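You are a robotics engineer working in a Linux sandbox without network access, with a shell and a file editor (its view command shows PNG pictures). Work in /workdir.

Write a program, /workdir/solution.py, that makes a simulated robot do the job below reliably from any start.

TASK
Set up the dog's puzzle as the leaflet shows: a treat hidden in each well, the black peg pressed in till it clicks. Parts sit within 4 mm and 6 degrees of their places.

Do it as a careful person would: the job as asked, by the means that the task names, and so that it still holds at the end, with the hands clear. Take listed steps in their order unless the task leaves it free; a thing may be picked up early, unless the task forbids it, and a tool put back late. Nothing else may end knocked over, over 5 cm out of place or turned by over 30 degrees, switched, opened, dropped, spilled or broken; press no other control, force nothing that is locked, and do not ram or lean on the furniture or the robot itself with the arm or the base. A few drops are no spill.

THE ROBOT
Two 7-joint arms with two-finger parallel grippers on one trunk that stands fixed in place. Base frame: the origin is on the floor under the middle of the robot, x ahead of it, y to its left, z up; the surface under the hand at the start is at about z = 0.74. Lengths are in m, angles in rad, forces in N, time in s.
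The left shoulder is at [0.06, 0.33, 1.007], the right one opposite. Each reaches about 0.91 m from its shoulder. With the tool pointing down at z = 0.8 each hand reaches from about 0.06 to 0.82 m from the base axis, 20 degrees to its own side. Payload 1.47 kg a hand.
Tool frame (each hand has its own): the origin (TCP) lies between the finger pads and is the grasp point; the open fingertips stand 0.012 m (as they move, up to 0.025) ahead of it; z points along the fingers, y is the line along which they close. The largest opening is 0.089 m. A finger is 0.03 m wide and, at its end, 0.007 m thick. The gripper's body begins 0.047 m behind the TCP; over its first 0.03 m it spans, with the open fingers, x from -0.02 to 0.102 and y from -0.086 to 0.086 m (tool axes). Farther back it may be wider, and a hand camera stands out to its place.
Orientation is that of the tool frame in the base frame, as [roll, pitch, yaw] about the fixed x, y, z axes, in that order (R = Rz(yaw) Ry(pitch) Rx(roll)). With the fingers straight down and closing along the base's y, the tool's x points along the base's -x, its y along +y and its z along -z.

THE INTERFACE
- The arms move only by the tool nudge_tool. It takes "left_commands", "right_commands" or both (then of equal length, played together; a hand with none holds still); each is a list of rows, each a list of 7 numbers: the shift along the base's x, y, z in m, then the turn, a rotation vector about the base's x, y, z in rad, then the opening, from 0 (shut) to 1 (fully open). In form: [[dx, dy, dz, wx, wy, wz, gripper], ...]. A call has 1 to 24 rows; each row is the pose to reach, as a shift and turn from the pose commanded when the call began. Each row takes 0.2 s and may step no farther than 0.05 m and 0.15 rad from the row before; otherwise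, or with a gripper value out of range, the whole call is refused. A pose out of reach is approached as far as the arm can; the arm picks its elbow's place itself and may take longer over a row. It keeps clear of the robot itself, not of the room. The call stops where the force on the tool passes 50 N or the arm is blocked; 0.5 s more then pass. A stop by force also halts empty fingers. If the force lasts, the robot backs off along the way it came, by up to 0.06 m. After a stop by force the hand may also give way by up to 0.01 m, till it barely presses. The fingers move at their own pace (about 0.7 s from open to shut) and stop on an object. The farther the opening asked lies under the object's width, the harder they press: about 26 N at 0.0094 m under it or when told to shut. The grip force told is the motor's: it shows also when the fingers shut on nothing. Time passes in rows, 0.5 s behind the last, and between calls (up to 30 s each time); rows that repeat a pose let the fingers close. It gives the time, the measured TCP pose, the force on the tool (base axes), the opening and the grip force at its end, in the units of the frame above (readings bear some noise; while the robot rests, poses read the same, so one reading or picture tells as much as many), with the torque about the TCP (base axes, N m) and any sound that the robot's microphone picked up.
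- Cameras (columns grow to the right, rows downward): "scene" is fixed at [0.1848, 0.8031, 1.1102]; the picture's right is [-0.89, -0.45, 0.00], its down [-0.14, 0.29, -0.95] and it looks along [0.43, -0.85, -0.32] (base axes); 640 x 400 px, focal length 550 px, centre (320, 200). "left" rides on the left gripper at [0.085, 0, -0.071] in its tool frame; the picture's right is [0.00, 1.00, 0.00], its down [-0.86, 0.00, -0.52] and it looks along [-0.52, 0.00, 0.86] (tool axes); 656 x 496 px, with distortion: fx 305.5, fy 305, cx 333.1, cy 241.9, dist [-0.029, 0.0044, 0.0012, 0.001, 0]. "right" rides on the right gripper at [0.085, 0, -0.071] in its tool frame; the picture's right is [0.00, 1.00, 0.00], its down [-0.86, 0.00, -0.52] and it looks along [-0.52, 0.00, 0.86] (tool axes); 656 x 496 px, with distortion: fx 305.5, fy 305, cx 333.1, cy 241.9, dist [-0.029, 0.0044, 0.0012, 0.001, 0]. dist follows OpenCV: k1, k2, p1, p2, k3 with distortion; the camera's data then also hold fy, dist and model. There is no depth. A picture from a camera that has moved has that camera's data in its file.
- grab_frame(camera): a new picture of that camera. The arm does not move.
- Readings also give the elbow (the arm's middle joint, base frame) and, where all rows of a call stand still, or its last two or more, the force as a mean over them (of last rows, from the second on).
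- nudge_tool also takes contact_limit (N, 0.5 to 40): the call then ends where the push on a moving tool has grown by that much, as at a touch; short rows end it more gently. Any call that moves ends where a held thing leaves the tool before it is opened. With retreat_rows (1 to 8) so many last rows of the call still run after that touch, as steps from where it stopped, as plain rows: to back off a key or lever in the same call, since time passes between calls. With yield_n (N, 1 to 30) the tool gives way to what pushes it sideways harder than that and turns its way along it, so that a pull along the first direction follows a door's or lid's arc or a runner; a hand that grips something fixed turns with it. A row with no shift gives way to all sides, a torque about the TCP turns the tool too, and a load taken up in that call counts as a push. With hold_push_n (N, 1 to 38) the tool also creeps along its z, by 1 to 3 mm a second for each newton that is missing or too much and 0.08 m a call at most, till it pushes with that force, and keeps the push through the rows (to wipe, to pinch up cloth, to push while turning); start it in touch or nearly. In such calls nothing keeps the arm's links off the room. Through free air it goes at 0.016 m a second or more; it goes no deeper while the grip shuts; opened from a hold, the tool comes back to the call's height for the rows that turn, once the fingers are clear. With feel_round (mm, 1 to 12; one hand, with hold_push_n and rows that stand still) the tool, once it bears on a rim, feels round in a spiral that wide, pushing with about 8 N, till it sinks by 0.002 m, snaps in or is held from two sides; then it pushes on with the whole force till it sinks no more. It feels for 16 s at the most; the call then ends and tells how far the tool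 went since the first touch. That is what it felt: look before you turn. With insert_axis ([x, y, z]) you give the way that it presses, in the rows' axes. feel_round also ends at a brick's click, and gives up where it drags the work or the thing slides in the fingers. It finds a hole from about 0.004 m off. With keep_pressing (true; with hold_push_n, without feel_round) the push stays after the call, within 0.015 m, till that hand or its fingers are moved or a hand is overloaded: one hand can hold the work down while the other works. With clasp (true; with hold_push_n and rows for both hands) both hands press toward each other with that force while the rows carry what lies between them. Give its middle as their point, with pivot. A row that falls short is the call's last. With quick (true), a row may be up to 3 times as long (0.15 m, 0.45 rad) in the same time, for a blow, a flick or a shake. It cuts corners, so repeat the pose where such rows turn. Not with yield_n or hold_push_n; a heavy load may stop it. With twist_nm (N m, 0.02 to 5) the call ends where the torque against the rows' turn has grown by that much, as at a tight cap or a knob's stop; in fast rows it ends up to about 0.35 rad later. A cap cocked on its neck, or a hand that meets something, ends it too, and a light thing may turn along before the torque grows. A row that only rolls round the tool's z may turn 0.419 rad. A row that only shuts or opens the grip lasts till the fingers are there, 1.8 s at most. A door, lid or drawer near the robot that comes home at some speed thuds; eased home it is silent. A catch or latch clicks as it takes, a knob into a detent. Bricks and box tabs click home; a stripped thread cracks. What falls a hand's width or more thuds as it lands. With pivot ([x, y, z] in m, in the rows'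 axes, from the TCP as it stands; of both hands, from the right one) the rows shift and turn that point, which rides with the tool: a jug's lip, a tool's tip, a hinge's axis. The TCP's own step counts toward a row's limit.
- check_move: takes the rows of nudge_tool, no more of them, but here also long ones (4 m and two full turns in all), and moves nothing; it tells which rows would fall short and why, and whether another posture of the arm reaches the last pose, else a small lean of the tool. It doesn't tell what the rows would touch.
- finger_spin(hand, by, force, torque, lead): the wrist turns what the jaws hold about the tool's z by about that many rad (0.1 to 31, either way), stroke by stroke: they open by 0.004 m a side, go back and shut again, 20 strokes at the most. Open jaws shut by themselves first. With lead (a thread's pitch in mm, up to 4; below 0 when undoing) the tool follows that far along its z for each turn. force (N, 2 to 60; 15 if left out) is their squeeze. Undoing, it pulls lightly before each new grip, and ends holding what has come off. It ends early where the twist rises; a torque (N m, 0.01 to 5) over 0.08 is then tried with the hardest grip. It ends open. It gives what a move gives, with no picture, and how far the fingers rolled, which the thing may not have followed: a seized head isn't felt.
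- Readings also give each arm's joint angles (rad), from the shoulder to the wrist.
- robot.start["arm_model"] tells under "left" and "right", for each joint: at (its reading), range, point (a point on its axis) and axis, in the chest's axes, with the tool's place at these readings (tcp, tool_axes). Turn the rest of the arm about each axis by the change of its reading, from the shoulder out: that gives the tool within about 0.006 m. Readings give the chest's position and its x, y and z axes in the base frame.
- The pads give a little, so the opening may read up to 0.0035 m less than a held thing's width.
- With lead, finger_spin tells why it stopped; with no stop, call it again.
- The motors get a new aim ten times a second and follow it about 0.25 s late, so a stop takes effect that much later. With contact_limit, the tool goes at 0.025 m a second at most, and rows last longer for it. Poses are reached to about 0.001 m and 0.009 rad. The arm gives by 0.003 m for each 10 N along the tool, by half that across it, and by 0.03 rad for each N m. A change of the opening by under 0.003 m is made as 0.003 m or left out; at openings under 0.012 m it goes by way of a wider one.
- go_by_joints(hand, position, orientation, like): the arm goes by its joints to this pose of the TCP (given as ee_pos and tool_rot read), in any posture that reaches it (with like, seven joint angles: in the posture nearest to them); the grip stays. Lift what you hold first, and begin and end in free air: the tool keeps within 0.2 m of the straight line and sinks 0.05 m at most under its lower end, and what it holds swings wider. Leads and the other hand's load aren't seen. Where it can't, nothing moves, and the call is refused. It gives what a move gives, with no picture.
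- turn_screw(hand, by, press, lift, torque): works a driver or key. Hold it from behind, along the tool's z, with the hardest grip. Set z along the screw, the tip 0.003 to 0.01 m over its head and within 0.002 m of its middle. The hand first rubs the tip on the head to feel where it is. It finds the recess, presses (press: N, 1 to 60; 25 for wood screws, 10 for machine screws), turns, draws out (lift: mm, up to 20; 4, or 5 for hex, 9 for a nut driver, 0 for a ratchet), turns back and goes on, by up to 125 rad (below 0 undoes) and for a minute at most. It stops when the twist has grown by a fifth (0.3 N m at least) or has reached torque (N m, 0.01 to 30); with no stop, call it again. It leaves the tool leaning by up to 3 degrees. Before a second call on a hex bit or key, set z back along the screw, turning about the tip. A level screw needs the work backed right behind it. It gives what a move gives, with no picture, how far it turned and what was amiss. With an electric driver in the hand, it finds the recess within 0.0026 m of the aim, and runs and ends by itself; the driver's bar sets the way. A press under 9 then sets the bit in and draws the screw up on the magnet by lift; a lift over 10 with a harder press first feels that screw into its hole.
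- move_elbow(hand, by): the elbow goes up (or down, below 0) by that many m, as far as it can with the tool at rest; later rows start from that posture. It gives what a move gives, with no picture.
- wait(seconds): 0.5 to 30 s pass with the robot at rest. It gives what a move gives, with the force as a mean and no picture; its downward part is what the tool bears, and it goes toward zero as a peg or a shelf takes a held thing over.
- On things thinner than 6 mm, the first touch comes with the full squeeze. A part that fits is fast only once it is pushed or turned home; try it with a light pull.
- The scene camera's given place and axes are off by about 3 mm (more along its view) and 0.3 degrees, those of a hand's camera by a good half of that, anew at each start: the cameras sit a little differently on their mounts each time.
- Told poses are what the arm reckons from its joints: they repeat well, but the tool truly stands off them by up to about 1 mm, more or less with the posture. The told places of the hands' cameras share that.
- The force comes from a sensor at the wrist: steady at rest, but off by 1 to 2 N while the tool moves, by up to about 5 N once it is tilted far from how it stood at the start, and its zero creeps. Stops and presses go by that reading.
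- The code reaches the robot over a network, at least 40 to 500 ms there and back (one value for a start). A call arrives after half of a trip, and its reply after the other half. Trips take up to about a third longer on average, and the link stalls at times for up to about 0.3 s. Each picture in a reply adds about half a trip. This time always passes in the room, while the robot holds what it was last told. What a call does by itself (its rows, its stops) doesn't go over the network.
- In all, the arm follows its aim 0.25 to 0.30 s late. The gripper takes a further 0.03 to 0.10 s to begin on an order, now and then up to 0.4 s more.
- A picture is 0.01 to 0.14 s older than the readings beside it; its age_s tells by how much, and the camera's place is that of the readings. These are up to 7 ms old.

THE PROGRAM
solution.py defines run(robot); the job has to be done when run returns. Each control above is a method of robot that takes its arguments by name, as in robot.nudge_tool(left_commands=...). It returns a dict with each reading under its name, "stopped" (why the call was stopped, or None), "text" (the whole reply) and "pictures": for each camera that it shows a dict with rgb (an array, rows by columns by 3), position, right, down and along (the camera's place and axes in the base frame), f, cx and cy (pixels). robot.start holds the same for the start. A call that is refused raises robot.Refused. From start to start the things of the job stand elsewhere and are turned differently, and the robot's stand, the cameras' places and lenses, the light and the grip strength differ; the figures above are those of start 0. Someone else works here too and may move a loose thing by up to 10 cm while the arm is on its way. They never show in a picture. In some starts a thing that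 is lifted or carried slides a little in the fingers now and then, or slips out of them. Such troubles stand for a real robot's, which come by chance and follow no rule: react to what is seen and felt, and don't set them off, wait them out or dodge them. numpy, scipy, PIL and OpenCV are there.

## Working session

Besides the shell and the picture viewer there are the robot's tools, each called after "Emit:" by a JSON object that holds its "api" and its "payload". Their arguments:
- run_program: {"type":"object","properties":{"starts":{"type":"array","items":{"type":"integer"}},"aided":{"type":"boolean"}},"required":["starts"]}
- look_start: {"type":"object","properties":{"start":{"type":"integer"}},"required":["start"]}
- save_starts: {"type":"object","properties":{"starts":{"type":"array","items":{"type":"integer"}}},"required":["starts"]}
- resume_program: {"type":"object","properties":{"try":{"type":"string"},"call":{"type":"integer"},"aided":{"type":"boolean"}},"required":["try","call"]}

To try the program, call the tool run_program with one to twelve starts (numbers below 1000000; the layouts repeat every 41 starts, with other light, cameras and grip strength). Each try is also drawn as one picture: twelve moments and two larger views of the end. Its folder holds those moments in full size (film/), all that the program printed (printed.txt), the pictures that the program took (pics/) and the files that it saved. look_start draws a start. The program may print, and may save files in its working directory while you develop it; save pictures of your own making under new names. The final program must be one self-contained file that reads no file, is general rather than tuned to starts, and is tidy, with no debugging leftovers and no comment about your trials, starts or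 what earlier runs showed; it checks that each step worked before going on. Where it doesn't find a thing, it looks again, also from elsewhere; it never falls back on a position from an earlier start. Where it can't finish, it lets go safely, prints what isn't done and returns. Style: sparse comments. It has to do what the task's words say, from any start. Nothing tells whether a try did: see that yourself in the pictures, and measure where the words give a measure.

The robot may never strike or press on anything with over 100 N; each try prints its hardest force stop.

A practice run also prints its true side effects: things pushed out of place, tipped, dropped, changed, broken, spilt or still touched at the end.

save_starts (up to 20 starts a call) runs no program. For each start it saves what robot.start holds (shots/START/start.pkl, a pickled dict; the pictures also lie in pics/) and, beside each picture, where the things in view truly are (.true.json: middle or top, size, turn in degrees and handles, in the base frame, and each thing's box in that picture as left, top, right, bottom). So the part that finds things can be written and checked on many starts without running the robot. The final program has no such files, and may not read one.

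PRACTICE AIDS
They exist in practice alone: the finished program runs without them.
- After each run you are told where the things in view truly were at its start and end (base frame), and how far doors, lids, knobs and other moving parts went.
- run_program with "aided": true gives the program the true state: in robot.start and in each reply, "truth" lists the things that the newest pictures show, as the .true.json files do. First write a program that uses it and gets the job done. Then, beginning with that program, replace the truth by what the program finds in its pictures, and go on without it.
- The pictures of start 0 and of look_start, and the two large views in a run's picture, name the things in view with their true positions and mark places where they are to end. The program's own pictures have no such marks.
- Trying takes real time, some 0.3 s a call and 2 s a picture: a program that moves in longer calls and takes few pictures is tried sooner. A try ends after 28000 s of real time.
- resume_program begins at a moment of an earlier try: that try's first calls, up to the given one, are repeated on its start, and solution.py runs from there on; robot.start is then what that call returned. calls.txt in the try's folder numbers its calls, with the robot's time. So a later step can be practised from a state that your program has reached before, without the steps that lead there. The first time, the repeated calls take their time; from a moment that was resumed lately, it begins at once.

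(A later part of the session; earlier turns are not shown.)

View /workdir/view/b.png

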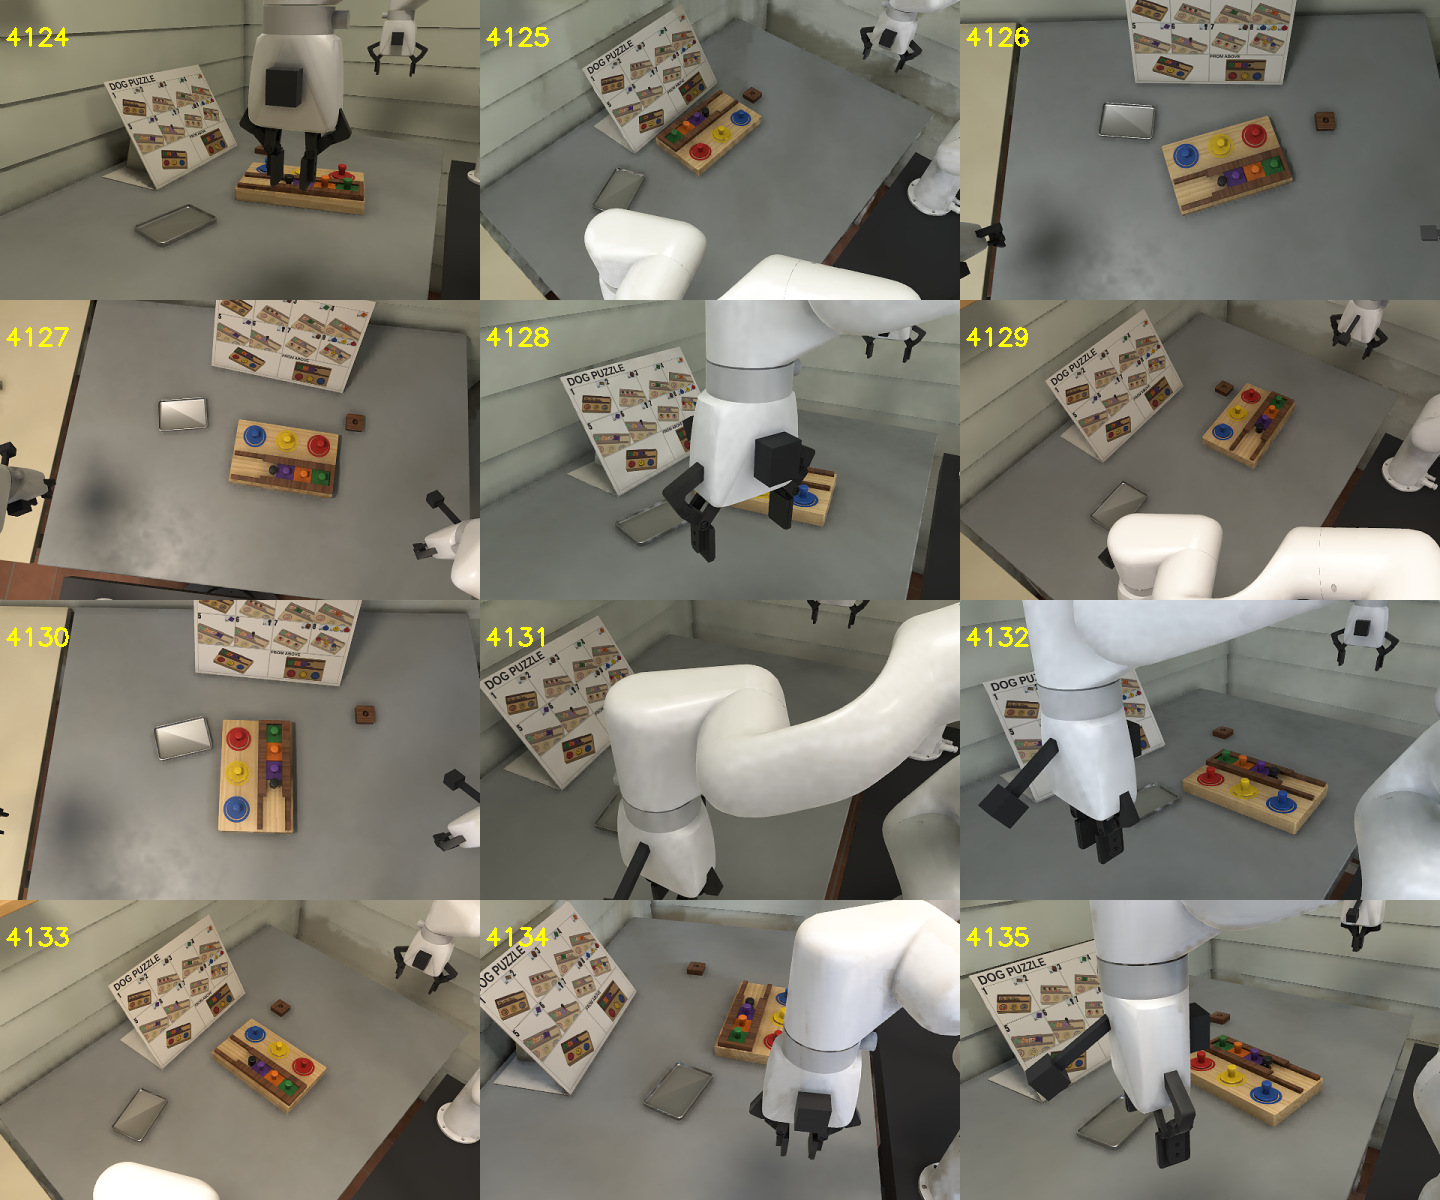

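View /workdir/view/a.png

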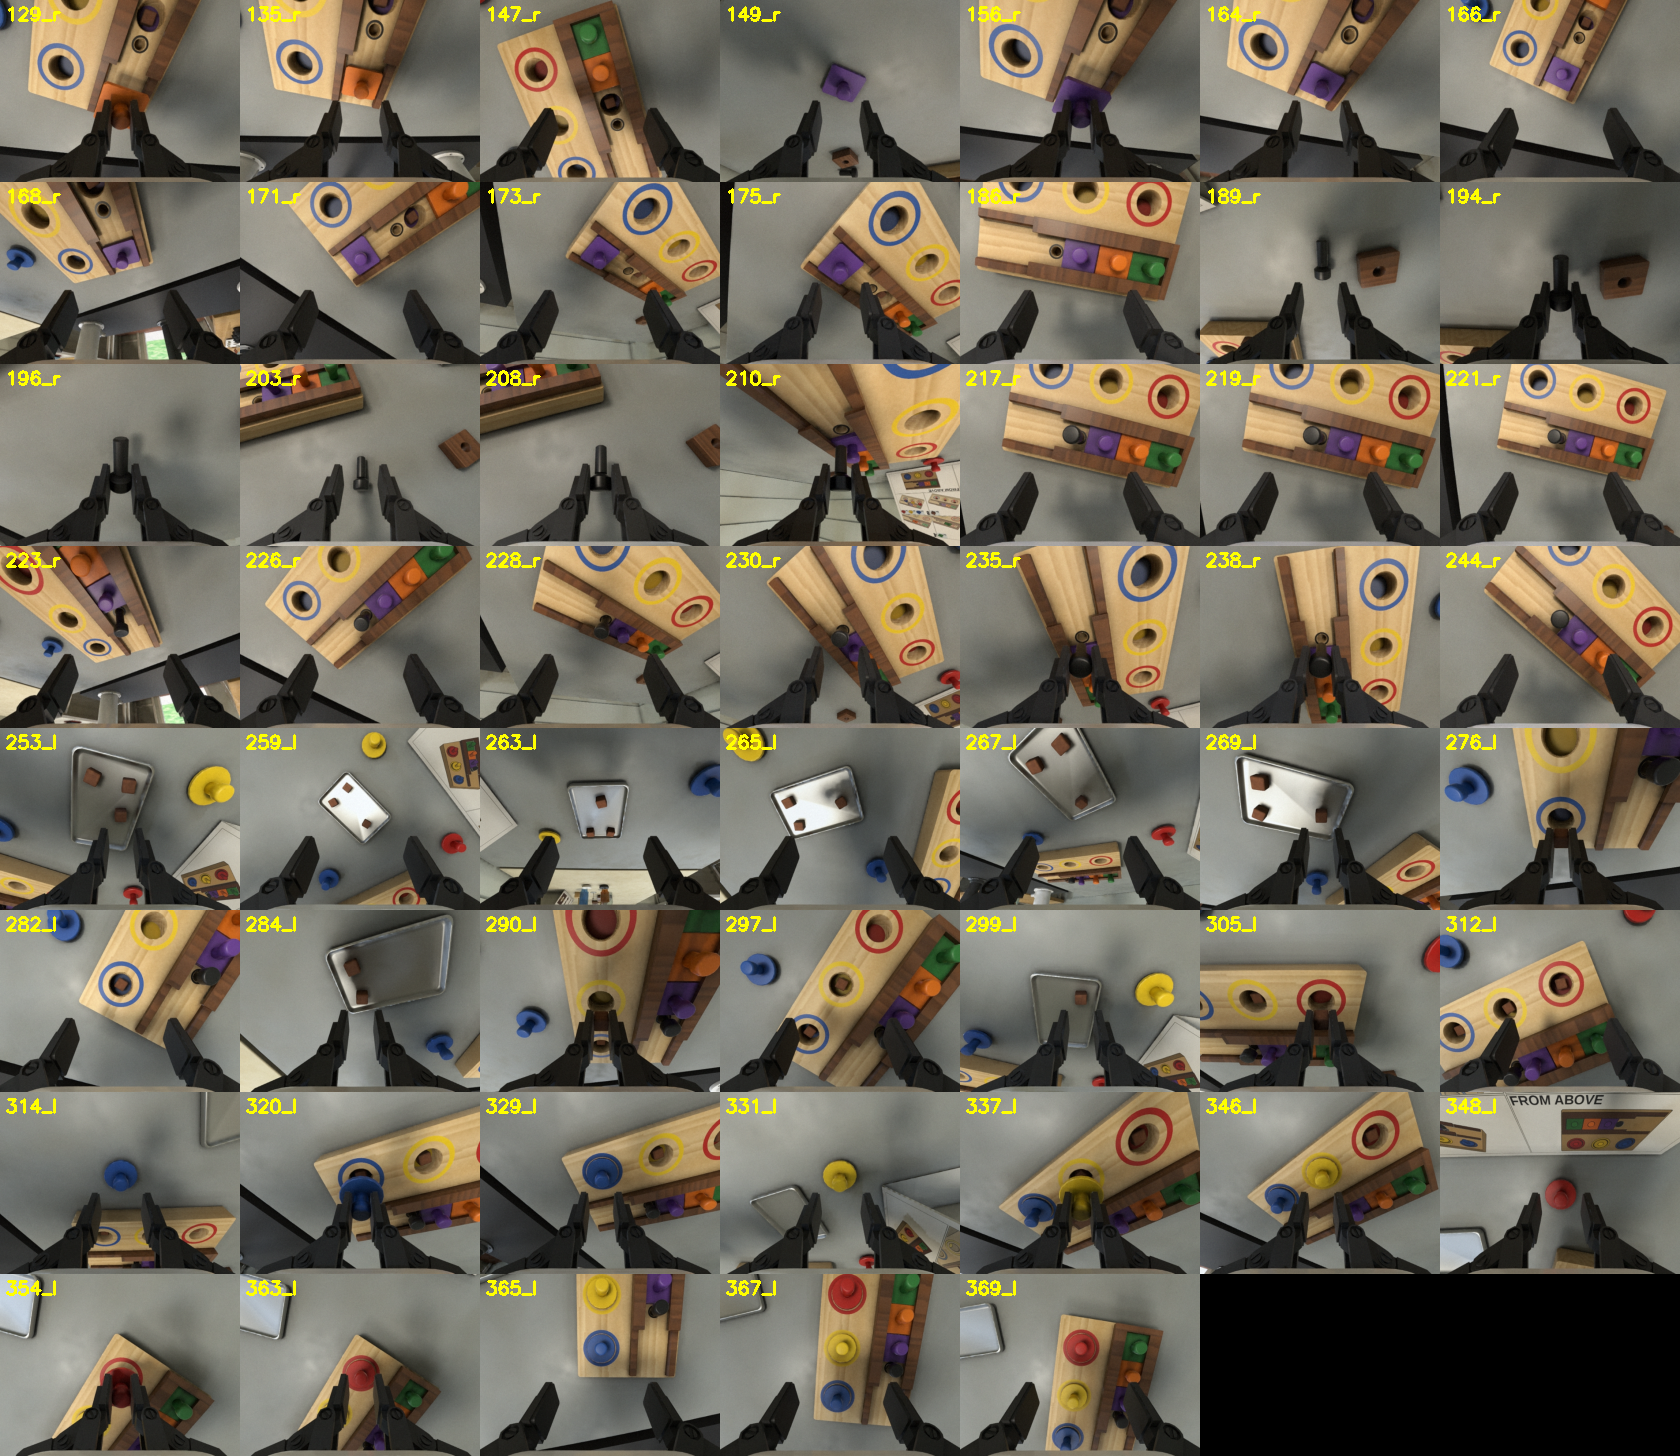

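Emit:
{"api": "run_program", "payload": {"starts": [4136,4137,4138,4139,4140,4141,4142,4143,4144,4145,4146,4147], "aided": false}}

```text
start 4136: the program ran to its end; ended at 567 s after 297 calls; force stops 0; side effects: none; picture: runs/044_start4136/film.png
truly, at the start (base frame, m): puzzle board middle [0.582, -0.063, 0.763], turned -32.0 degrees; dog treat middle [0.616, 0.239, 0.752], turned -94.0 degrees; dog treat middle [0.625, 0.195, 0.752], turned -87.0 degrees; dog treat middle [0.634, 0.15, 0.752], turned -80.0 degrees; dog treat middle [0.662, 0.248, 0.752], turned -73.0 degrees; dog treat middle [0.67, 0.204, 0.752], turned -66.0 degrees; dog treat middle [0.679, 0.159, 0.752], turned -59.0 degrees; blue lid middle [0.463, 0.148, 0.759], turned -64.0 degrees; red lid middle [0.476, 0.267, 0.759], turned -20.0 degrees; yellow lid middle [0.578, 0.387, 0.759], turned -77.0 degrees; orange slider middle [0.459, -0.289, 0.757], turned 156.0 degrees; purple slider middle [0.763, -0.409, 0.757], turned -77.0 degrees; green slider middle [0.625, -0.351, 0.757], turned 177.0 degrees; locking peg middle [0.79, -0.278, 0.75], turned 78.0 degrees; treat dish middle [0.648, 0.199, 0.746], turned -79.0 degrees; peg block middle [0.707, -0.323, 0.749], turned -90.0 degrees
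truly, at the end (base frame, m): puzzle board middle [0.582, -0.063, 0.763], turned -32.0 degrees; blue lid middle [0.636, -0.156, 0.784], turned -123.0 degrees; red lid middle [0.476, -0.054, 0.784], turned -45.0 degrees; yellow lid middle [0.556, -0.105, 0.784], turned -115.0 degrees; orange slider middle [0.555, 0.008, 0.789], turned 148.0 degrees; purple slider middle [0.598, -0.02, 0.789], turned -32.0 degrees; green slider middle [0.513, 0.034, 0.789], turned 148.0 degrees; peg block middle [0.707, -0.323, 0.749], turned -90.0 degrees
Trying again: the green slider is not where it was
The puzzle is set up.

start 4137: the program ran to its end; ended at 571 s after 292 calls; force stops 0; side effects: none; picture: runs/044_start4137/film.png
truly, at the start (base frame, m): puzzle board middle [0.508, -0.134, 0.763], turned 97.0 degrees; dog treat middle [0.681, 0.193, 0.752], turned -94.0 degrees; dog treat middle [0.69, 0.149, 0.752], turned -87.0 degrees; dog treat middle [0.699, 0.105, 0.752], turned -80.0 degrees; dog treat middle [0.727, 0.202, 0.752], turned -73.0 degrees; dog treat middle [0.735, 0.158, 0.752], turned -66.0 degrees; dog treat middle [0.744, 0.114, 0.752], turned -59.0 degrees; blue lid middle [0.831, 0.162, 0.759], turned -115.0 degrees; red lid middle [0.681, -0.156, 0.759], turned -113.0 degrees; yellow lid middle [0.491, 0.103, 0.759], turned 135.0 degrees; orange slider middle [0.614, -0.48, 0.757], turned 28.0 degrees; purple slider middle [0.616, -0.372, 0.757], turned 112.0 degrees; green slider middle [0.4, -0.463, 0.757], turned 17.0 degrees; locking peg middle [0.756, -0.492, 0.75], turned 142.0 degrees; cup lid middle [0.597, 0.707, 0.747], turned -90.0 degrees; grounds cup middle [0.587, 0.807, 0.774], turned -90.0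 degrees
truly, at the end (base frame, m): puzzle board middle [0.508, -0.134, 0.763], turned 97.0 degrees; dog treat middle [0.568, -0.222, 0.755], turned -86.0 degrees; blue lid middle [0.547, -0.033, 0.784], turned -91.0 degrees; red lid middle [0.568, -0.222, 0.784], turned -118.0 degrees; yellow lid middle [0.557, -0.127, 0.784], turned 119.0 degrees; orange slider middle [0.47, -0.197, 0.789], turned 96.0 degrees; purple slider middle [0.464, -0.147, 0.789], turned 97.0 degrees; green slider middle [0.476, -0.247, 0.789], turned 97.0 degrees; locking peg middle [0.459, -0.112, 0.773], turned 95.0 degrees; peg block middle [0.707, -0.423, 0.749], turned -90.0 degrees
The puzzle is set up.

start 4138: the program ran to its end; ended at 603 s after 302 calls; force stops 0; side effects: none; picture: runs/044_start4138/film.png
truly, at the start (base frame, m): puzzle board middle [0.499, -0.085, 0.763], turned 32.0 degrees; dog treat middle [0.661, 0.209, 0.752], turned -76.0 degrees; dog treat middle [0.683, 0.169, 0.752], turned -69.0 degrees; dog treat middle [0.705, 0.13, 0.752], turned -62.0 degrees; dog treat middle [0.701, 0.231, 0.752], turned -55.0 degrees; dog treat middle [0.723, 0.192, 0.752], turned -48.0 degrees; dog treat middle [0.746, 0.153, 0.752], turned -41.0 degrees; blue lid middle [0.523, 0.203, 0.759], turned -123.0 degrees; red lid middle [0.57, 0.398, 0.759], turned 41.0 degrees; yellow lid middle [0.667, 0.372, 0.759], turned 150.0 degrees; orange slider middle [0.578, -0.471, 0.757], turned 13.0 degrees; purple slider middle [0.767, -0.175, 0.757], turned 168.0 degrees; green slider middle [0.801, -0.409, 0.757], turned 7.0 degrees; locking peg middle [0.607, -0.388, 0.75], turned 143.0 degrees; peg block middle [0.707, -0.373, 0.749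], turned -90.0 degrees
truly, at the end (base frame, m): puzzle board middle [0.499, -0.085, 0.763], turned 32.0 degrees; blue lid middle [0.606, -0.077, 0.784], turned -148.0 degrees; red lid middle [0.445, -0.178, 0.784], turned -33.0 degrees; yellow lid middle [0.525, -0.128, 0.784], turned 98.0 degrees; orange slider middle [0.424, -0.079, 0.789], turned 31.0 degrees; purple slider middle [0.468, -0.052, 0.789], turned -148.0 degrees; green slider middle [0.381, -0.105, 0.789], turned 32.0 degrees; locking peg middle [0.498, -0.033, 0.773], turned -55.0 degrees; peg block middle [0.707, -0.373, 0.749], turned -91.0 degrees
Trying again: the peg slipped out of the fingers
The puzzle is set up.

start 4139: the program ran to its end; ended at 611 s after 281 calls; force stops 0; side effects: none; picture: runs/044_start4139/film.png
truly, at the start (base frame, m): puzzle board middle [0.556, -0.045, 0.763], turned 125.0 degrees; dog treat middle [0.64, 0.283, 0.752], turned -108.0 degrees; dog treat middle [0.638, 0.238, 0.752], turned -101.0 degrees; dog treat middle [0.636, 0.193, 0.752], turned -94.0 degrees; dog treat middle [0.686, 0.28, 0.752], turned -87.0 degrees; dog treat middle [0.684, 0.235, 0.752], turned -80.0 degrees; dog treat middle [0.681, 0.19, 0.752], turned -73.0 degrees; blue lid middle [0.781, -0.032, 0.759], turned 162.0 degrees; red lid middle [0.827, 0.3, 0.759], turned 1.0 degrees; yellow lid middle [0.442, 0.3, 0.759], turned -78.0 degrees; orange slider middle [0.668, -0.542, 0.757], turned 81.0 degrees; purple slider middle [0.527, -0.291, 0.757], turned 145.0 degrees; green slider middle [0.653, -0.421, 0.757], turned -124.0 degrees; locking peg middle [0.616, -0.353, 0.75], turned -109.0 degrees; treat dish middle [0.661, 0.237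, 0.746], turned -93.0 degrees
truly, at the end (base frame, m): puzzle board middle [0.556, -0.045, 0.763], turned 125.0 degrees; blue lid middle [0.543, 0.061, 0.784], turned -148.0 degrees; red lid middle [0.652, -0.094, 0.784], turned -29.0 degrees; yellow lid middle [0.597, -0.016, 0.784], turned -118.0 degrees; orange slider middle [0.554, -0.119, 0.789], turned 125.0 degrees; purple slider middle [0.525, -0.077, 0.789], turned 125.0 degrees; green slider middle [0.583, -0.161, 0.789], turned -55.0 degrees; locking peg middle [0.503, -0.048, 0.773], turned 12.0 degrees; peg block middle [0.707, -0.323, 0.749], turned -90.0 degrees
The puzzle is set up.

start 4140: the program ran to its end; ended at 493 s after 263 calls; force stops 0; side effects: none; picture: runs/044_start4140/film.png
truly, at the start (base frame, m): puzzle board middle [0.6, -0.061, 0.763], turned -95.0 degrees; dog treat middle [0.741, 0.263, 0.752], turned -125.0 degrees; dog treat middle [0.726, 0.221, 0.752], turned -118.0 degrees; dog treat middle [0.711, 0.179, 0.752], turned -111.0 degrees; dog treat middle [0.784, 0.248, 0.752], turned -104.0 degrees; dog treat middle [0.769, 0.205, 0.752], turned -97.0 degrees; dog treat middle [0.754, 0.163, 0.752], turned -90.0 degrees; blue lid middle [0.473, 0.15, 0.759], turned -81.0 degrees; red lid middle [0.578, 0.157, 0.759], turned 33.0 degrees; yellow lid middle [0.589, 0.379, 0.759], turned 83.0 degrees; orange slider middle [0.65, -0.44, 0.757], turned -136.0 degrees; purple slider middle [0.762, -0.147, 0.757], turned -43.0 degrees; green slider middle [0.605, -0.323, 0.757], turned 50.0 degrees; locking peg middle [0.466, -0.314, 0.75], turned -88.0 degrees
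truly, at the end (base frame, m): puzzle board middle [0.6, -0.061, 0.763], turned -95.0 degrees; blue lid middle [0.541, -0.151, 0.784], turned -100.0 degrees; red lid middle [0.559, 0.038, 0.784], turned 13.0 degrees; yellow lid middle [0.55, -0.057, 0.784], turned 32.0 degrees; orange slider middle [0.651, -0.005, 0.789], turned -96.0 degrees; purple slider middle [0.646, -0.057, 0.789], turned -96.0 degrees; green slider middle [0.655, 0.045, 0.789], turned 85.0 degrees; locking peg middle [0.642, -0.093, 0.773], turned -94.0 degrees; peg block middle [0.707, -0.323, 0.749], turned -90.0 degrees
The puzzle is set up.

start 4141: the program ran to its end; ended at 631 s after 281 calls; force stops 0; side effects: none; picture: runs/044_start4141/film.png
truly, at the start (base frame, m): puzzle board middle [0.549, -0.071, 0.763], turned 94.0 degrees; dog treat middle [0.597, 0.268, 0.752], turned -93.0 degrees; dog treat middle [0.606, 0.224, 0.752], turned -86.0 degrees; dog treat middle [0.615, 0.18, 0.752], turned -79.0 degrees; dog treat middle [0.642, 0.278, 0.752], turned -72.0 degrees; dog treat middle [0.651, 0.234, 0.752], turned -65.0 degrees; dog treat middle [0.66, 0.189, 0.752], turned -58.0 degrees; blue lid middle [0.527, 0.372, 0.759], turned 87.0 degrees; red lid middle [0.87, 0.225, 0.759], turned 50.0 degrees; yellow lid middle [0.447, 0.288, 0.759], turned -166.0 degrees; orange slider middle [0.604, -0.293, 0.757], turned -94.0 degrees; purple slider middle [0.747, -0.179, 0.757], turned 176.0 degrees; green slider middle [0.42, -0.401, 0.757], turned 81.0 degrees; locking peg middle [0.56, -0.482, 0.75], turned -106.0 degrees; treat dish middle [0.628, 0.229, 0.746], turned -78.0 degrees; peg block middle [0.707, -0.323, 0.749], turned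 -90.0 degrees
truly, at the end (base frame, m): puzzle board middle [0.549, -0.071, 0.763], turned 94.0 degrees; blue lid middle [0.592, 0.027, 0.784], turned 56.0 degrees; red lid middle [0.605, -0.163, 0.784], turned -16.0 degrees; yellow lid middle [0.599, -0.067, 0.784], turned 179.0 degrees; orange slider middle [0.509, -0.133, 0.789], turned -86.0 degrees; purple slider middle [0.505, -0.083, 0.789], turned -86.0 degrees; green slider middle [0.512, -0.185, 0.789], turned 94.0 degrees; locking peg middle [0.501, -0.047, 0.773], turned 148.0 degrees; treat dish middle [0.628, 0.229, 0.746], turned -78.0 degrees; peg block middle [0.707, -0.323, 0.749], turned -90.0 degrees
Trying again: the green slider is not where it was
The puzzle is set up.

start 4142: the program ran to its end; ended at 598 s after 283 calls; force stops 0; side effects: none; picture: runs/044_start4142/film.png
truly, at the start (base frame, m): puzzle board middle [0.462, -0.026, 0.763], turned -14.0 degrees; dog treat middle [0.639, 0.329, 0.752], turned -121.0 degrees; dog treat middle [0.627, 0.286, 0.752], turned -114.0 degrees; dog treat middle [0.615, 0.243, 0.752], turned -107.0 degrees; dog treat middle [0.683, 0.317, 0.752], turned -100.0 degrees; dog treat middle [0.671, 0.274, 0.752], turned -93.0 degrees; dog treat middle [0.659, 0.23, 0.752], turned -86.0 degrees; blue lid middle [0.73, 0.489, 0.759], turned -78.0 degrees; red lid middle [0.746, 0.073, 0.759], turned -103.0 degrees; yellow lid middle [0.473, 0.407, 0.759], turned -117.0 degrees; orange slider middle [0.452, -0.227, 0.757], turned -164.0 degrees; purple slider middle [0.839, -0.399, 0.757], turned -138.0 degrees; green slider middle [0.549, -0.463, 0.757], turned -74.0 degrees; locking peg middle [0.554, -0.395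, 0.75], turned -121.0 degrees; treat dish middle [0.649, 0.28, 0.746], turned -106.0 degrees; peg block middle [0.707, -0.273, 0.749], turned -90.0 degrees
truly, at the end (base frame, m): puzzle board middle [0.462, -0.026, 0.763], turned -14.0 degrees; blue lid middle [0.543, -0.097, 0.784], turned -139.0 degrees; red lid middle [0.358, -0.051, 0.784], turned -143.0 degrees; yellow lid middle [0.45, -0.075, 0.784], turned 177.0 degrees; orange slider middle [0.416, 0.032, 0.789], turned 166.0 degrees; purple slider middle [0.465, 0.02, 0.789], turned -14.0 degrees; green slider middle [0.367, 0.044, 0.789], turned -14.0 degrees; locking peg middle [0.5, 0.011, 0.773], turned -81.0 degrees; treat dish middle [0.649, 0.28, 0.746], turned -106.0 degrees
The puzzle is set up.

start 4143: the program ran to its end; ended at 531 s after 278 calls; force stops 0; side effects: none; picture: runs/044_start4143/film.png
truly, at the start (base frame, m): puzzle board middle [0.553, -0.085, 0.763], turned -91.0 degrees; dog treat middle [0.698, 0.291, 0.752], turned -90.0 degrees; dog treat middle [0.71, 0.247, 0.752], turned -83.0 degrees; dog treat middle [0.721, 0.204, 0.752], turned -76.0 degrees; dog treat middle [0.743, 0.302, 0.752], turned -69.0 degrees; dog treat middle [0.754, 0.259, 0.752], turned -62.0 degrees; dog treat middle [0.766, 0.215, 0.752], turned -55.0 degrees; blue lid middle [0.594, 0.157, 0.759], turned 113.0 degrees; red lid middle [0.43, 0.359, 0.759], turned -169.0 degrees; yellow lid middle [0.447, 0.181, 0.759], turned -119.0 degrees; orange slider middle [0.829, -0.395, 0.757], turned -39.0 degrees; purple slider middle [0.436, -0.405, 0.757], turned -59.0 degrees; green slider middle [0.714, -0.194, 0.757], turned -159.0 degrees; locking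 peg middle [0.567, -0.348, 0.75], turned 2.0 degrees; treat dish middle [0.732, 0.253, 0.746], turned -75.0 degrees; peg block middle [0.707, -0.323, 0.749], turned -90.0 degrees
truly, at the end (base frame, m): puzzle board middle [0.553, -0.085, 0.763], turned -91.0 degrees; blue lid middle [0.502, -0.179, 0.784], turned 83.0 degrees; red lid middle [0.504, 0.012, 0.784], turned 160.0 degrees; yellow lid middle [0.503, -0.083, 0.784], turned -134.0 degrees; orange slider middle [0.599, -0.025, 0.789], turned 89.0 degrees; purple slider middle [0.598, -0.075, 0.789], turned -91.0 degrees; green slider middle [0.598, 0.025, 0.789], turned -91.0 degrees; locking peg middle [0.597, -0.113, 0.773], turned -89.0 degrees
Trying again: the treat is not where it was
The puzzle is set up.

start 4144: the program ran to its end; ended at 643 s after 296 calls; force stops 0; side effects: none; picture: runs/044_start4144/film.png
truly, at the start (base frame, m): puzzle board middle [0.549, -0.064, 0.763], turned -111.0 degrees; dog treat middle [0.694, 0.265, 0.752], turned -103.0 degrees; dog treat middle [0.695, 0.22, 0.752], turned -96.0 degrees; dog treat middle [0.697, 0.175, 0.752], turned -89.0 degrees; dog treat middle [0.74, 0.267, 0.752], turned -82.0 degrees; dog treat middle [0.741, 0.222, 0.752], turned -75.0 degrees; dog treat middle [0.743, 0.177, 0.752], turned -68.0 degrees; blue lid middle [0.533, 0.224, 0.759], turned 75.0 degrees; red lid middle [0.724, 0.367, 0.759], turned 114.0 degrees; yellow lid middle [0.764, 0.052, 0.759], turned 47.0 degrees; orange slider middle [0.737, -0.058, 0.757], turned 10.0 degrees; purple slider middle [0.535, -0.552, 0.757], turned -4.0 degrees; green slider middle [0.519, -0.325, 0.757], turned 73.0 degrees; locking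 peg middle [0.765, -0.242, 0.75], turned -38.0 degrees; cup lid middle [0.597, 0.807, 0.747], turned -90.0 degrees; grounds cup middle [0.587, 0.907, 0.774], turned -90.0 degrees
truly, at the end (base frame, m): puzzle board middle [0.548, -0.064, 0.763], turned -111.0 degrees; blue lid middle [0.467, -0.134, 0.784], turned 46.0 degrees; red lid middle [0.536, 0.043, 0.784], turned 80.0 degrees; yellow lid middle [0.503, -0.046, 0.784], turned 52.0 degrees; orange slider middle [0.612, -0.023, 0.789], turned 69.0 degrees; purple slider middle [0.593, -0.071, 0.789], turned 69.0 degrees; green slider middle [0.63, 0.023, 0.789], turned 69.0 degrees; locking peg middle [0.58, -0.106, 0.773], turned -27.0 degrees
Trying again: the peg has shifted
The puzzle is set up.

start 4145: the program ran to its end; ended at 547 s after 279 calls; force stops 0; side effects: none; picture: runs/044_start4145/film.png
truly, at the start (base frame, m): puzzle board middle [0.583, -0.105, 0.763], turned -89.0 degrees; dog treat middle [0.647, 0.22, 0.752], turned -95.0 degrees; dog treat middle [0.655, 0.175, 0.752], turned -88.0 degrees; dog treat middle [0.663, 0.131, 0.752], turned -81.0 degrees; dog treat middle [0.692, 0.228, 0.752], turned -74.0 degrees; dog treat middle [0.7, 0.183, 0.752], turned -67.0 degrees; dog treat middle [0.708, 0.139, 0.752], turned -60.0 degrees; blue lid middle [0.56, 0.251, 0.759], turned 41.0 degrees; red lid middle [0.929, 0.255, 0.759], turned -136.0 degrees; yellow lid middle [0.591, 0.398, 0.759], turned 174.0 degrees; orange slider middle [0.756, -0.18, 0.757], turned 1.0 degrees; purple slider middle [0.438, -0.356, 0.757], turned 113.0 degrees; green slider middle [0.433, -0.241, 0.757], turned 16.0 degrees; locking peg middle [0.761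, -0.095, 0.75], turned -111.0 degrees; peg block middle [0.707, -0.323, 0.749], turned -90.0 degrees; treat dish middle [0.677, 0.179, 0.746], turned -80.0 degrees
truly, at the end (base frame, m): puzzle board middle [0.583, -0.105, 0.763], turned -89.0 degrees; blue lid middle [0.535, -0.2, 0.784], turned -11.0 degrees; red lid middle [0.532, -0.011, 0.784], turned -92.0 degrees; yellow lid middle [0.533, -0.105, 0.784], turned 124.0 degrees; orange slider middle [0.627, -0.045, 0.789], turned -90.0 degrees; purple slider middle [0.627, -0.097, 0.789], turned 91.0 degrees; green slider middle [0.627, 0.005, 0.789], turned -89.0 degrees; locking peg middle [0.628, -0.132, 0.773], turned -143.0 degrees; peg block middle [0.707, -0.323, 0.749], turned -90.0 degrees
The puzzle is set up.

start 4146: the program ran to its end; ended at 629 s after 303 calls; force stops 0; side effects: none; picture: runs/044_start4146/film.png
truly, at the start (base frame, m): puzzle board middle [0.45, -0.145, 0.763], turned -84.0 degrees; dog treat middle [0.67, 0.256, 0.752], turned -100.0 degrees; dog treat middle [0.674, 0.211, 0.752], turned -93.0 degrees; dog treat middle [0.678, 0.167, 0.752], turned -86.0 degrees; dog treat middle [0.716, 0.26, 0.752], turned -79.0 degrees; dog treat middle [0.72, 0.216, 0.752], turned -72.0 degrees; dog treat middle [0.724, 0.171, 0.752], turned -65.0 degrees; blue lid middle [0.701, 0.381, 0.759], turned -40.0 degrees; red lid middle [0.589, 0.185, 0.759], turned 34.0 degrees; yellow lid middle [0.476, 0.262, 0.759], turned 104.0 degrees; orange slider middle [0.436, -0.397, 0.757], turned -132.0 degrees; purple slider middle [0.603, -0.427, 0.757], turned 96.0 degrees; green slider middle [0.862, -0.321, 0.757], turned -112.0 degrees; locking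 peg middle [0.782, -0.342, 0.75], turned -15.0 degrees; cup lid middle [0.597, 0.807, 0.747], turned -90.0 degrees
truly, at the end (base frame, m): puzzle board middle [0.45, -0.145, 0.763], turned -84.0 degrees; blue lid middle [0.409, -0.245, 0.784], turned -106.0 degrees; red lid middle [0.39, -0.055, 0.784], turned -2.0 degrees; yellow lid middle [0.4, -0.15, 0.784], turned 68.0 degrees; orange slider middle [0.489, -0.083, 0.789], turned -84.0 degrees; purple slider middle [0.493, -0.134, 0.789], turned 96.0 degrees; green slider middle [0.483, -0.032, 0.789], turned 96.0 degrees; locking peg middle [0.497, -0.168, 0.773], turned -119.0 degrees; peg block middle [0.707, -0.323, 0.749], turned -90.0 degrees
Trying again: the treat is not where it was
The puzzle is set up.

start 4147: the program ran to its end; ended at 640 s after 298 calls; force stops 0; side effects: none; picture: runs/044_start4147/film.png
truly, at the start (base frame, m): puzzle board middle [0.622, -0.052, 0.763], turned 106.0 degrees; dog treat middle [0.686, 0.298, 0.752], turned -122.0 degrees; dog treat middle [0.673, 0.254, 0.752], turned -115.0 degrees; dog treat middle [0.66, 0.211, 0.752], turned -108.0 degrees; dog treat middle [0.73, 0.284, 0.752], turned -101.0 degrees; dog treat middle [0.717, 0.241, 0.752], turned -94.0 degrees; dog treat middle [0.704, 0.198, 0.752], turned -87.0 degrees; blue lid middle [0.541, 0.21, 0.759], turned -56.0 degrees; red lid middle [0.503, 0.375, 0.759], turned -171.0 degrees; yellow lid middle [0.824, 0.36, 0.759], turned -173.0 degrees; orange slider middle [0.574, -0.442, 0.757], turned -133.0 degrees; purple slider middle [0.712, -0.43, 0.757], turned 72.0 degrees; green slider middle [0.606, -0.315, 0.757], turned -120.0 degrees; locking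 peg middle [0.803, -0.276, 0.75], turned -35.0 degrees; peg block middle [0.707, -0.323, 0.749], turned -90.0 degrees; treat dish middle [0.695, 0.248, 0.746], turned -107.0 degrees
truly, at the end (base frame, m): puzzle board middle [0.621, -0.052, 0.763], turned 106.0 degrees; blue lid middle [0.642, 0.053, 0.784], turned -66.0 degrees; red lid middle [0.696, -0.129, 0.784], turned -151.0 degrees; yellow lid middle [0.67, -0.038, 0.784], turned 157.0 degrees; orange slider middle [0.594, -0.122, 0.789], turned -74.0 degrees; purple slider middle [0.581, -0.072, 0.789], turned 106.0 degrees; green slider middle [0.608, -0.17, 0.789], turned -74.0 degrees; locking peg middle [0.57, -0.038, 0.774], turned 168.0 degrees; peg block middle [0.707, -0.323, 0.749], turned -90.0 degrees
Trying again: the fingers did not close on the purple slider
The puzzle is set up.
```

```bash
cd /workdir && cmp solution.py old/final_043.py && echo same && ls runs/044_start4136 runs/044_start4136/film && tail -n 25 runs/044_start4136/printed.txt && ls runs/044_start4136/pics | grep png | tail -n 12 && ls tools
```

```text
same
runs/044_start4136:
calls.txt
film
film.png
pics
printed.txt
solution.py

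runs/044_start4136/film:
00_0s.png
01_26s.png
02_50s.png
03_80s.png
04_107s.png
05_138s.png
06_187s.png
07_233s.png
08_292s.png
09_378s.png
10_470s.png
11_567s.png
Trying again: the green slider is not where it was
The puzzle is set up.
286_left.png
292_left.png
300_left.png
303_left.png
309_left.png
318_left.png
320_left.png
326_left.png
331_left.png
336_right.png
338_right.png
340_right.png
base.py
build.sh
bystanders.py
caltest.py
cam.py
contact.py
dims.py
ed.py
endcheck.py
kin.py
lay.py
lg.sh
pegset.py
plantest.py
pv.py
raw.py
runs.py
shapefit.py
show.py
sim.py
spottest.py
strayset.py
t1.py
t10.py
t11.py
t12.py
t13.py
t14.py
t15.py
t16.py
t17.py
t18.py
t19.py
t2.py
t20.py
t21.py
t22.py
t23.py
t24.py
t25.py
t26.py
t27.py
t28.py
t29.py
t3.py
t30.py
t31.py
t32.py
t33.py
t34.py
t35.py
t36.py
t37.py
t38.py
t39.py
t4.py
t40.py
t41.py
t42.py
t43.py
t44.py
t45.py
t46.py
t47.py
t48.py
t49.py
t5.py
t50.py
t51.py
t52.py
t53.py
t54.py
t55.py
t56.py
t57.py
t58.py
t59.py
t6.py
t7.py
t8.py
t9.py
truecheck.py
vis.py
wellset.py
why.py
```

```bash
cd /workdir && sed -n 1,60p tools/contact.py; echo ------; sed -n 1,80p tools/truecheck.py
```

```text
import cv2,glob,numpy as np,os,sys
run,a,b=sys.argv[1],int(sys.argv[2]),int(sys.argv[3]); name=sys.argv[4] if len(sys.argv)>4 else 'a'
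fs=sorted(glob.glob(f'/workdir/runs/{run}/pics/*.png'),key=lambda f:int(os.path.basename(f).split('_')[0]))[3:]
print(len(fs)); ims=[]
for f in fs[a:b]:
    im=cv2.resize(cv2.imread(f),(240,182),interpolation=cv2.INTER_AREA)
    cv2.putText(im,os.path.basename(f)[:5],(5,20),0,0.6,(0,255,255),2); ims.append(im)
ims+=[ims[0]*0]*(-len(ims)%7)
cv2.imwrite(f'/workdir/view/{name}.png',np.vstack([np.hstack(ims[i:i+7]) for i in range(0,len(ims),7)]))
------
import sys,re,numpy as np
txt=open(sys.argv[1]).read()
G={'green slider':(-110,45,.789),'orange slider':(-59,45,.789),'purple slider':(-8,45,.789),'locking peg':(27.4,45,.773),'blue lid':(95,-50,.784),'yellow lid':(0,-50,.784),'red lid':(-95,-50,.784)}
for l in txt.splitlines():
    s,rest=l.split(':',1)
    T={n.strip():(np.array(eval(p)),float(a)) for n,p,a in re.findall(r'([a-z ]+) middle (\[[^\]]+\]), turned (-?[\d.]+)',rest)}
    b,a=T['puzzle board'];c,sn=np.cos(np.radians(a)),np.sin(np.radians(a))
    out=[]
    for n,g in G.items():
        p,t=T[n];d=(p-b)*1000;x,y=c*d[0]+sn*d[1],-sn*d[0]+c*d[1]
        out.append('%s %.1f/%.0f%s'%(n[:3],np.hypot(x-g[0],y-g[1]),(p[2]-g[2])*1000,' %.0f°'%((t-a+90)%180-90) if 'slider' in n else ''))
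    print(s,' | '.join(out))
```

View /workdir/runs/044_start4136/film.png

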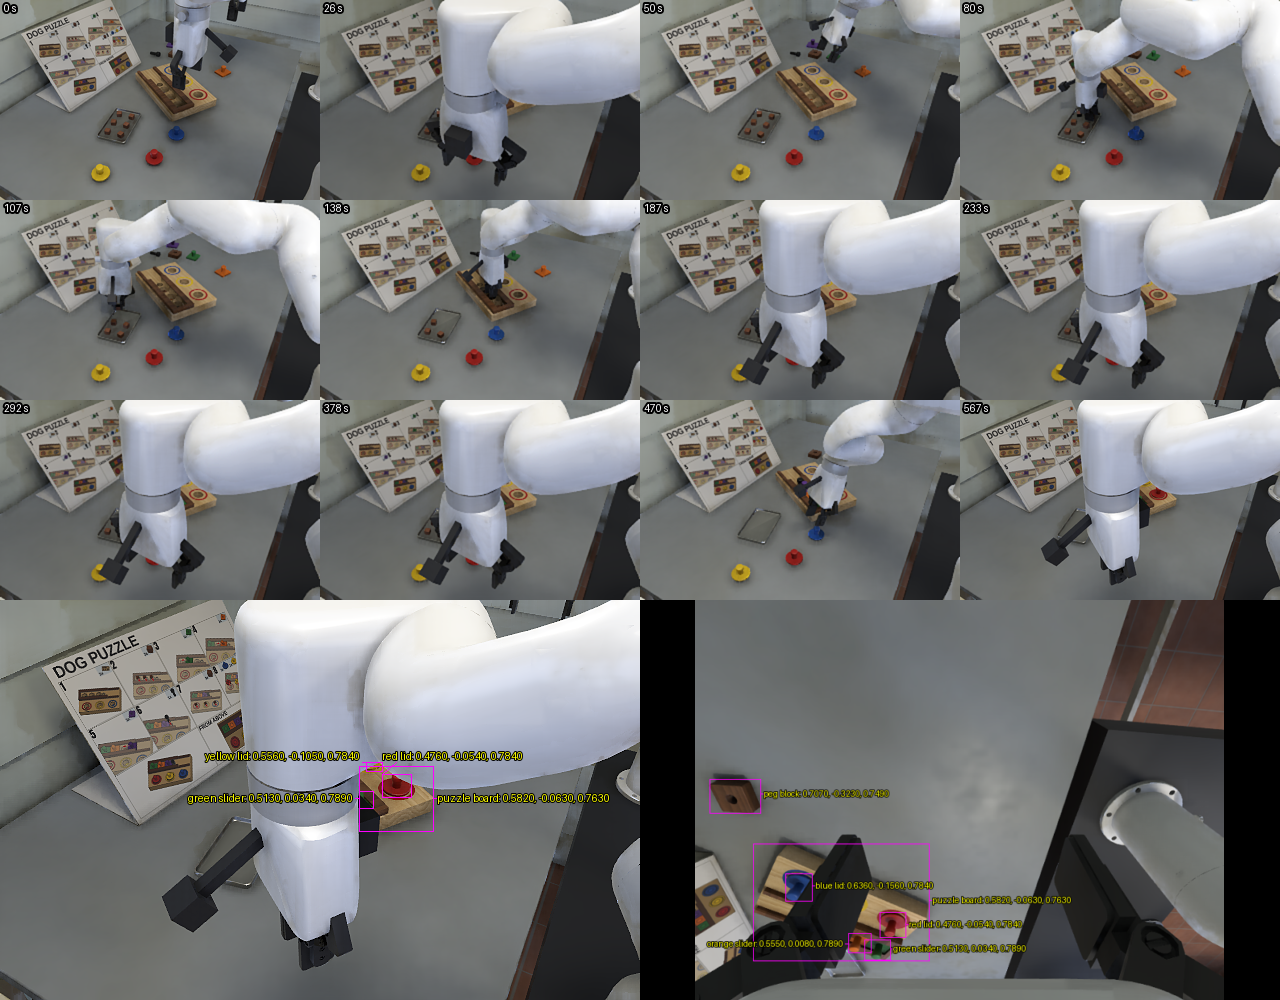

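View /workdir/runs/044_start4136/pics/340_right.png

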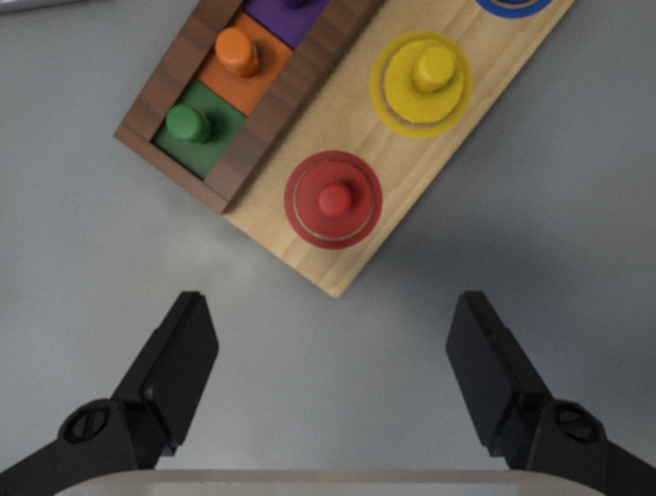

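```bash
cd /workdir && grep -n -i "click" runs/044_start41*/calls.txt | cut -c1-220 | head -30; echo; for d in runs/044_start41*; do echo "== $d"; cat $d/printed.txt; done; cat tools/endcheck.py | head -60
```

```text
== runs/044_start4136
Trying again: the green slider is not where it was
The puzzle is set up.
== runs/044_start4137
The puzzle is set up.
== runs/044_start4138
Trying again: the peg slipped out of the fingers
The puzzle is set up.
== runs/044_start4139
The puzzle is set up.
== runs/044_start4140
The puzzle is set up.
== runs/044_start4141
Trying again: the green slider is not where it was
The puzzle is set up.
== runs/044_start4142
The puzzle is set up.
== runs/044_start4143
Trying again: the treat is not where it was
The puzzle is set up.
== runs/044_start4144
Trying again: the peg has shifted
The puzzle is set up.
== runs/044_start4145
The puzzle is set up.
== runs/044_start4146
Trying again: the treat is not where it was
The puzzle is set up.
== runs/044_start4147
Trying again: the fingers did not close on the purple slider
The puzzle is set up.
"""feel_round use, peak forces and well scores per run"""
import sys,glob,re,numpy as np
for d in sorted(glob.glob('/workdir/runs/'+sys.argv[1])):
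    L=open(d+'/log.txt').read()
    w=re.findall(r'holds_treat (\w+) (\w+) <([\d.]+)>',L)
    print(d[-12:],'feel',L.count("'feel_round'"),'wells',[(x[0][0],x[2]) for x in w],'heard',re.findall(r"'heard': '?\[?'?([\w ]+)",L))
```

```bash
cd /workdir && python - <<'E'
import cv2,glob,os,numpy as np
def key(f): return int(os.path.basename(f).split('_')[0])
fs=sorted(glob.glob('runs/044_start4136/pics/*.png'),key=key)[-4:]
ims=[]
for f in fs:
    im=cv2.imread(f); cv2.putText(im,os.path.basename(f),(5,25),0,0.8,(0,255,255),2); ims.append(im)
cv2.imwrite('view/a.png',np.vstack([np.hstack(ims[:2]),np.hstack(ims[2:])]))
for name,rng in (('b',range(4137,4143)),('c',range(4143,4148))):
    rows=[]
    for s in rng:
        fs=sorted(glob.glob(f'runs/044_start{s}/pics/*.png'),key=key)[-3:]
        r=[]
        for f in fs:
            im=cv2.resize(cv2.imread(f)[:340],(460,238),interpolation=cv2.INTER_AREA)
            cv2.putText(im,f'{s} '+os.path.basename(f)[:5],(5,20),0,0.6,(0,255,255),2); r.append(im)
        rows.append(np.hstack(r))
    cv2.imwrite(f'view/{name}.png',np.vstack(rows))
E
grep -n "hold_push\|contact_limit" runs/044_start4136/calls.txt | cut -c1-200 | tail -n 20; grep -n -i "click" solution.py
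```

```text
1862:            raise Trouble("the peg did not click in")
```

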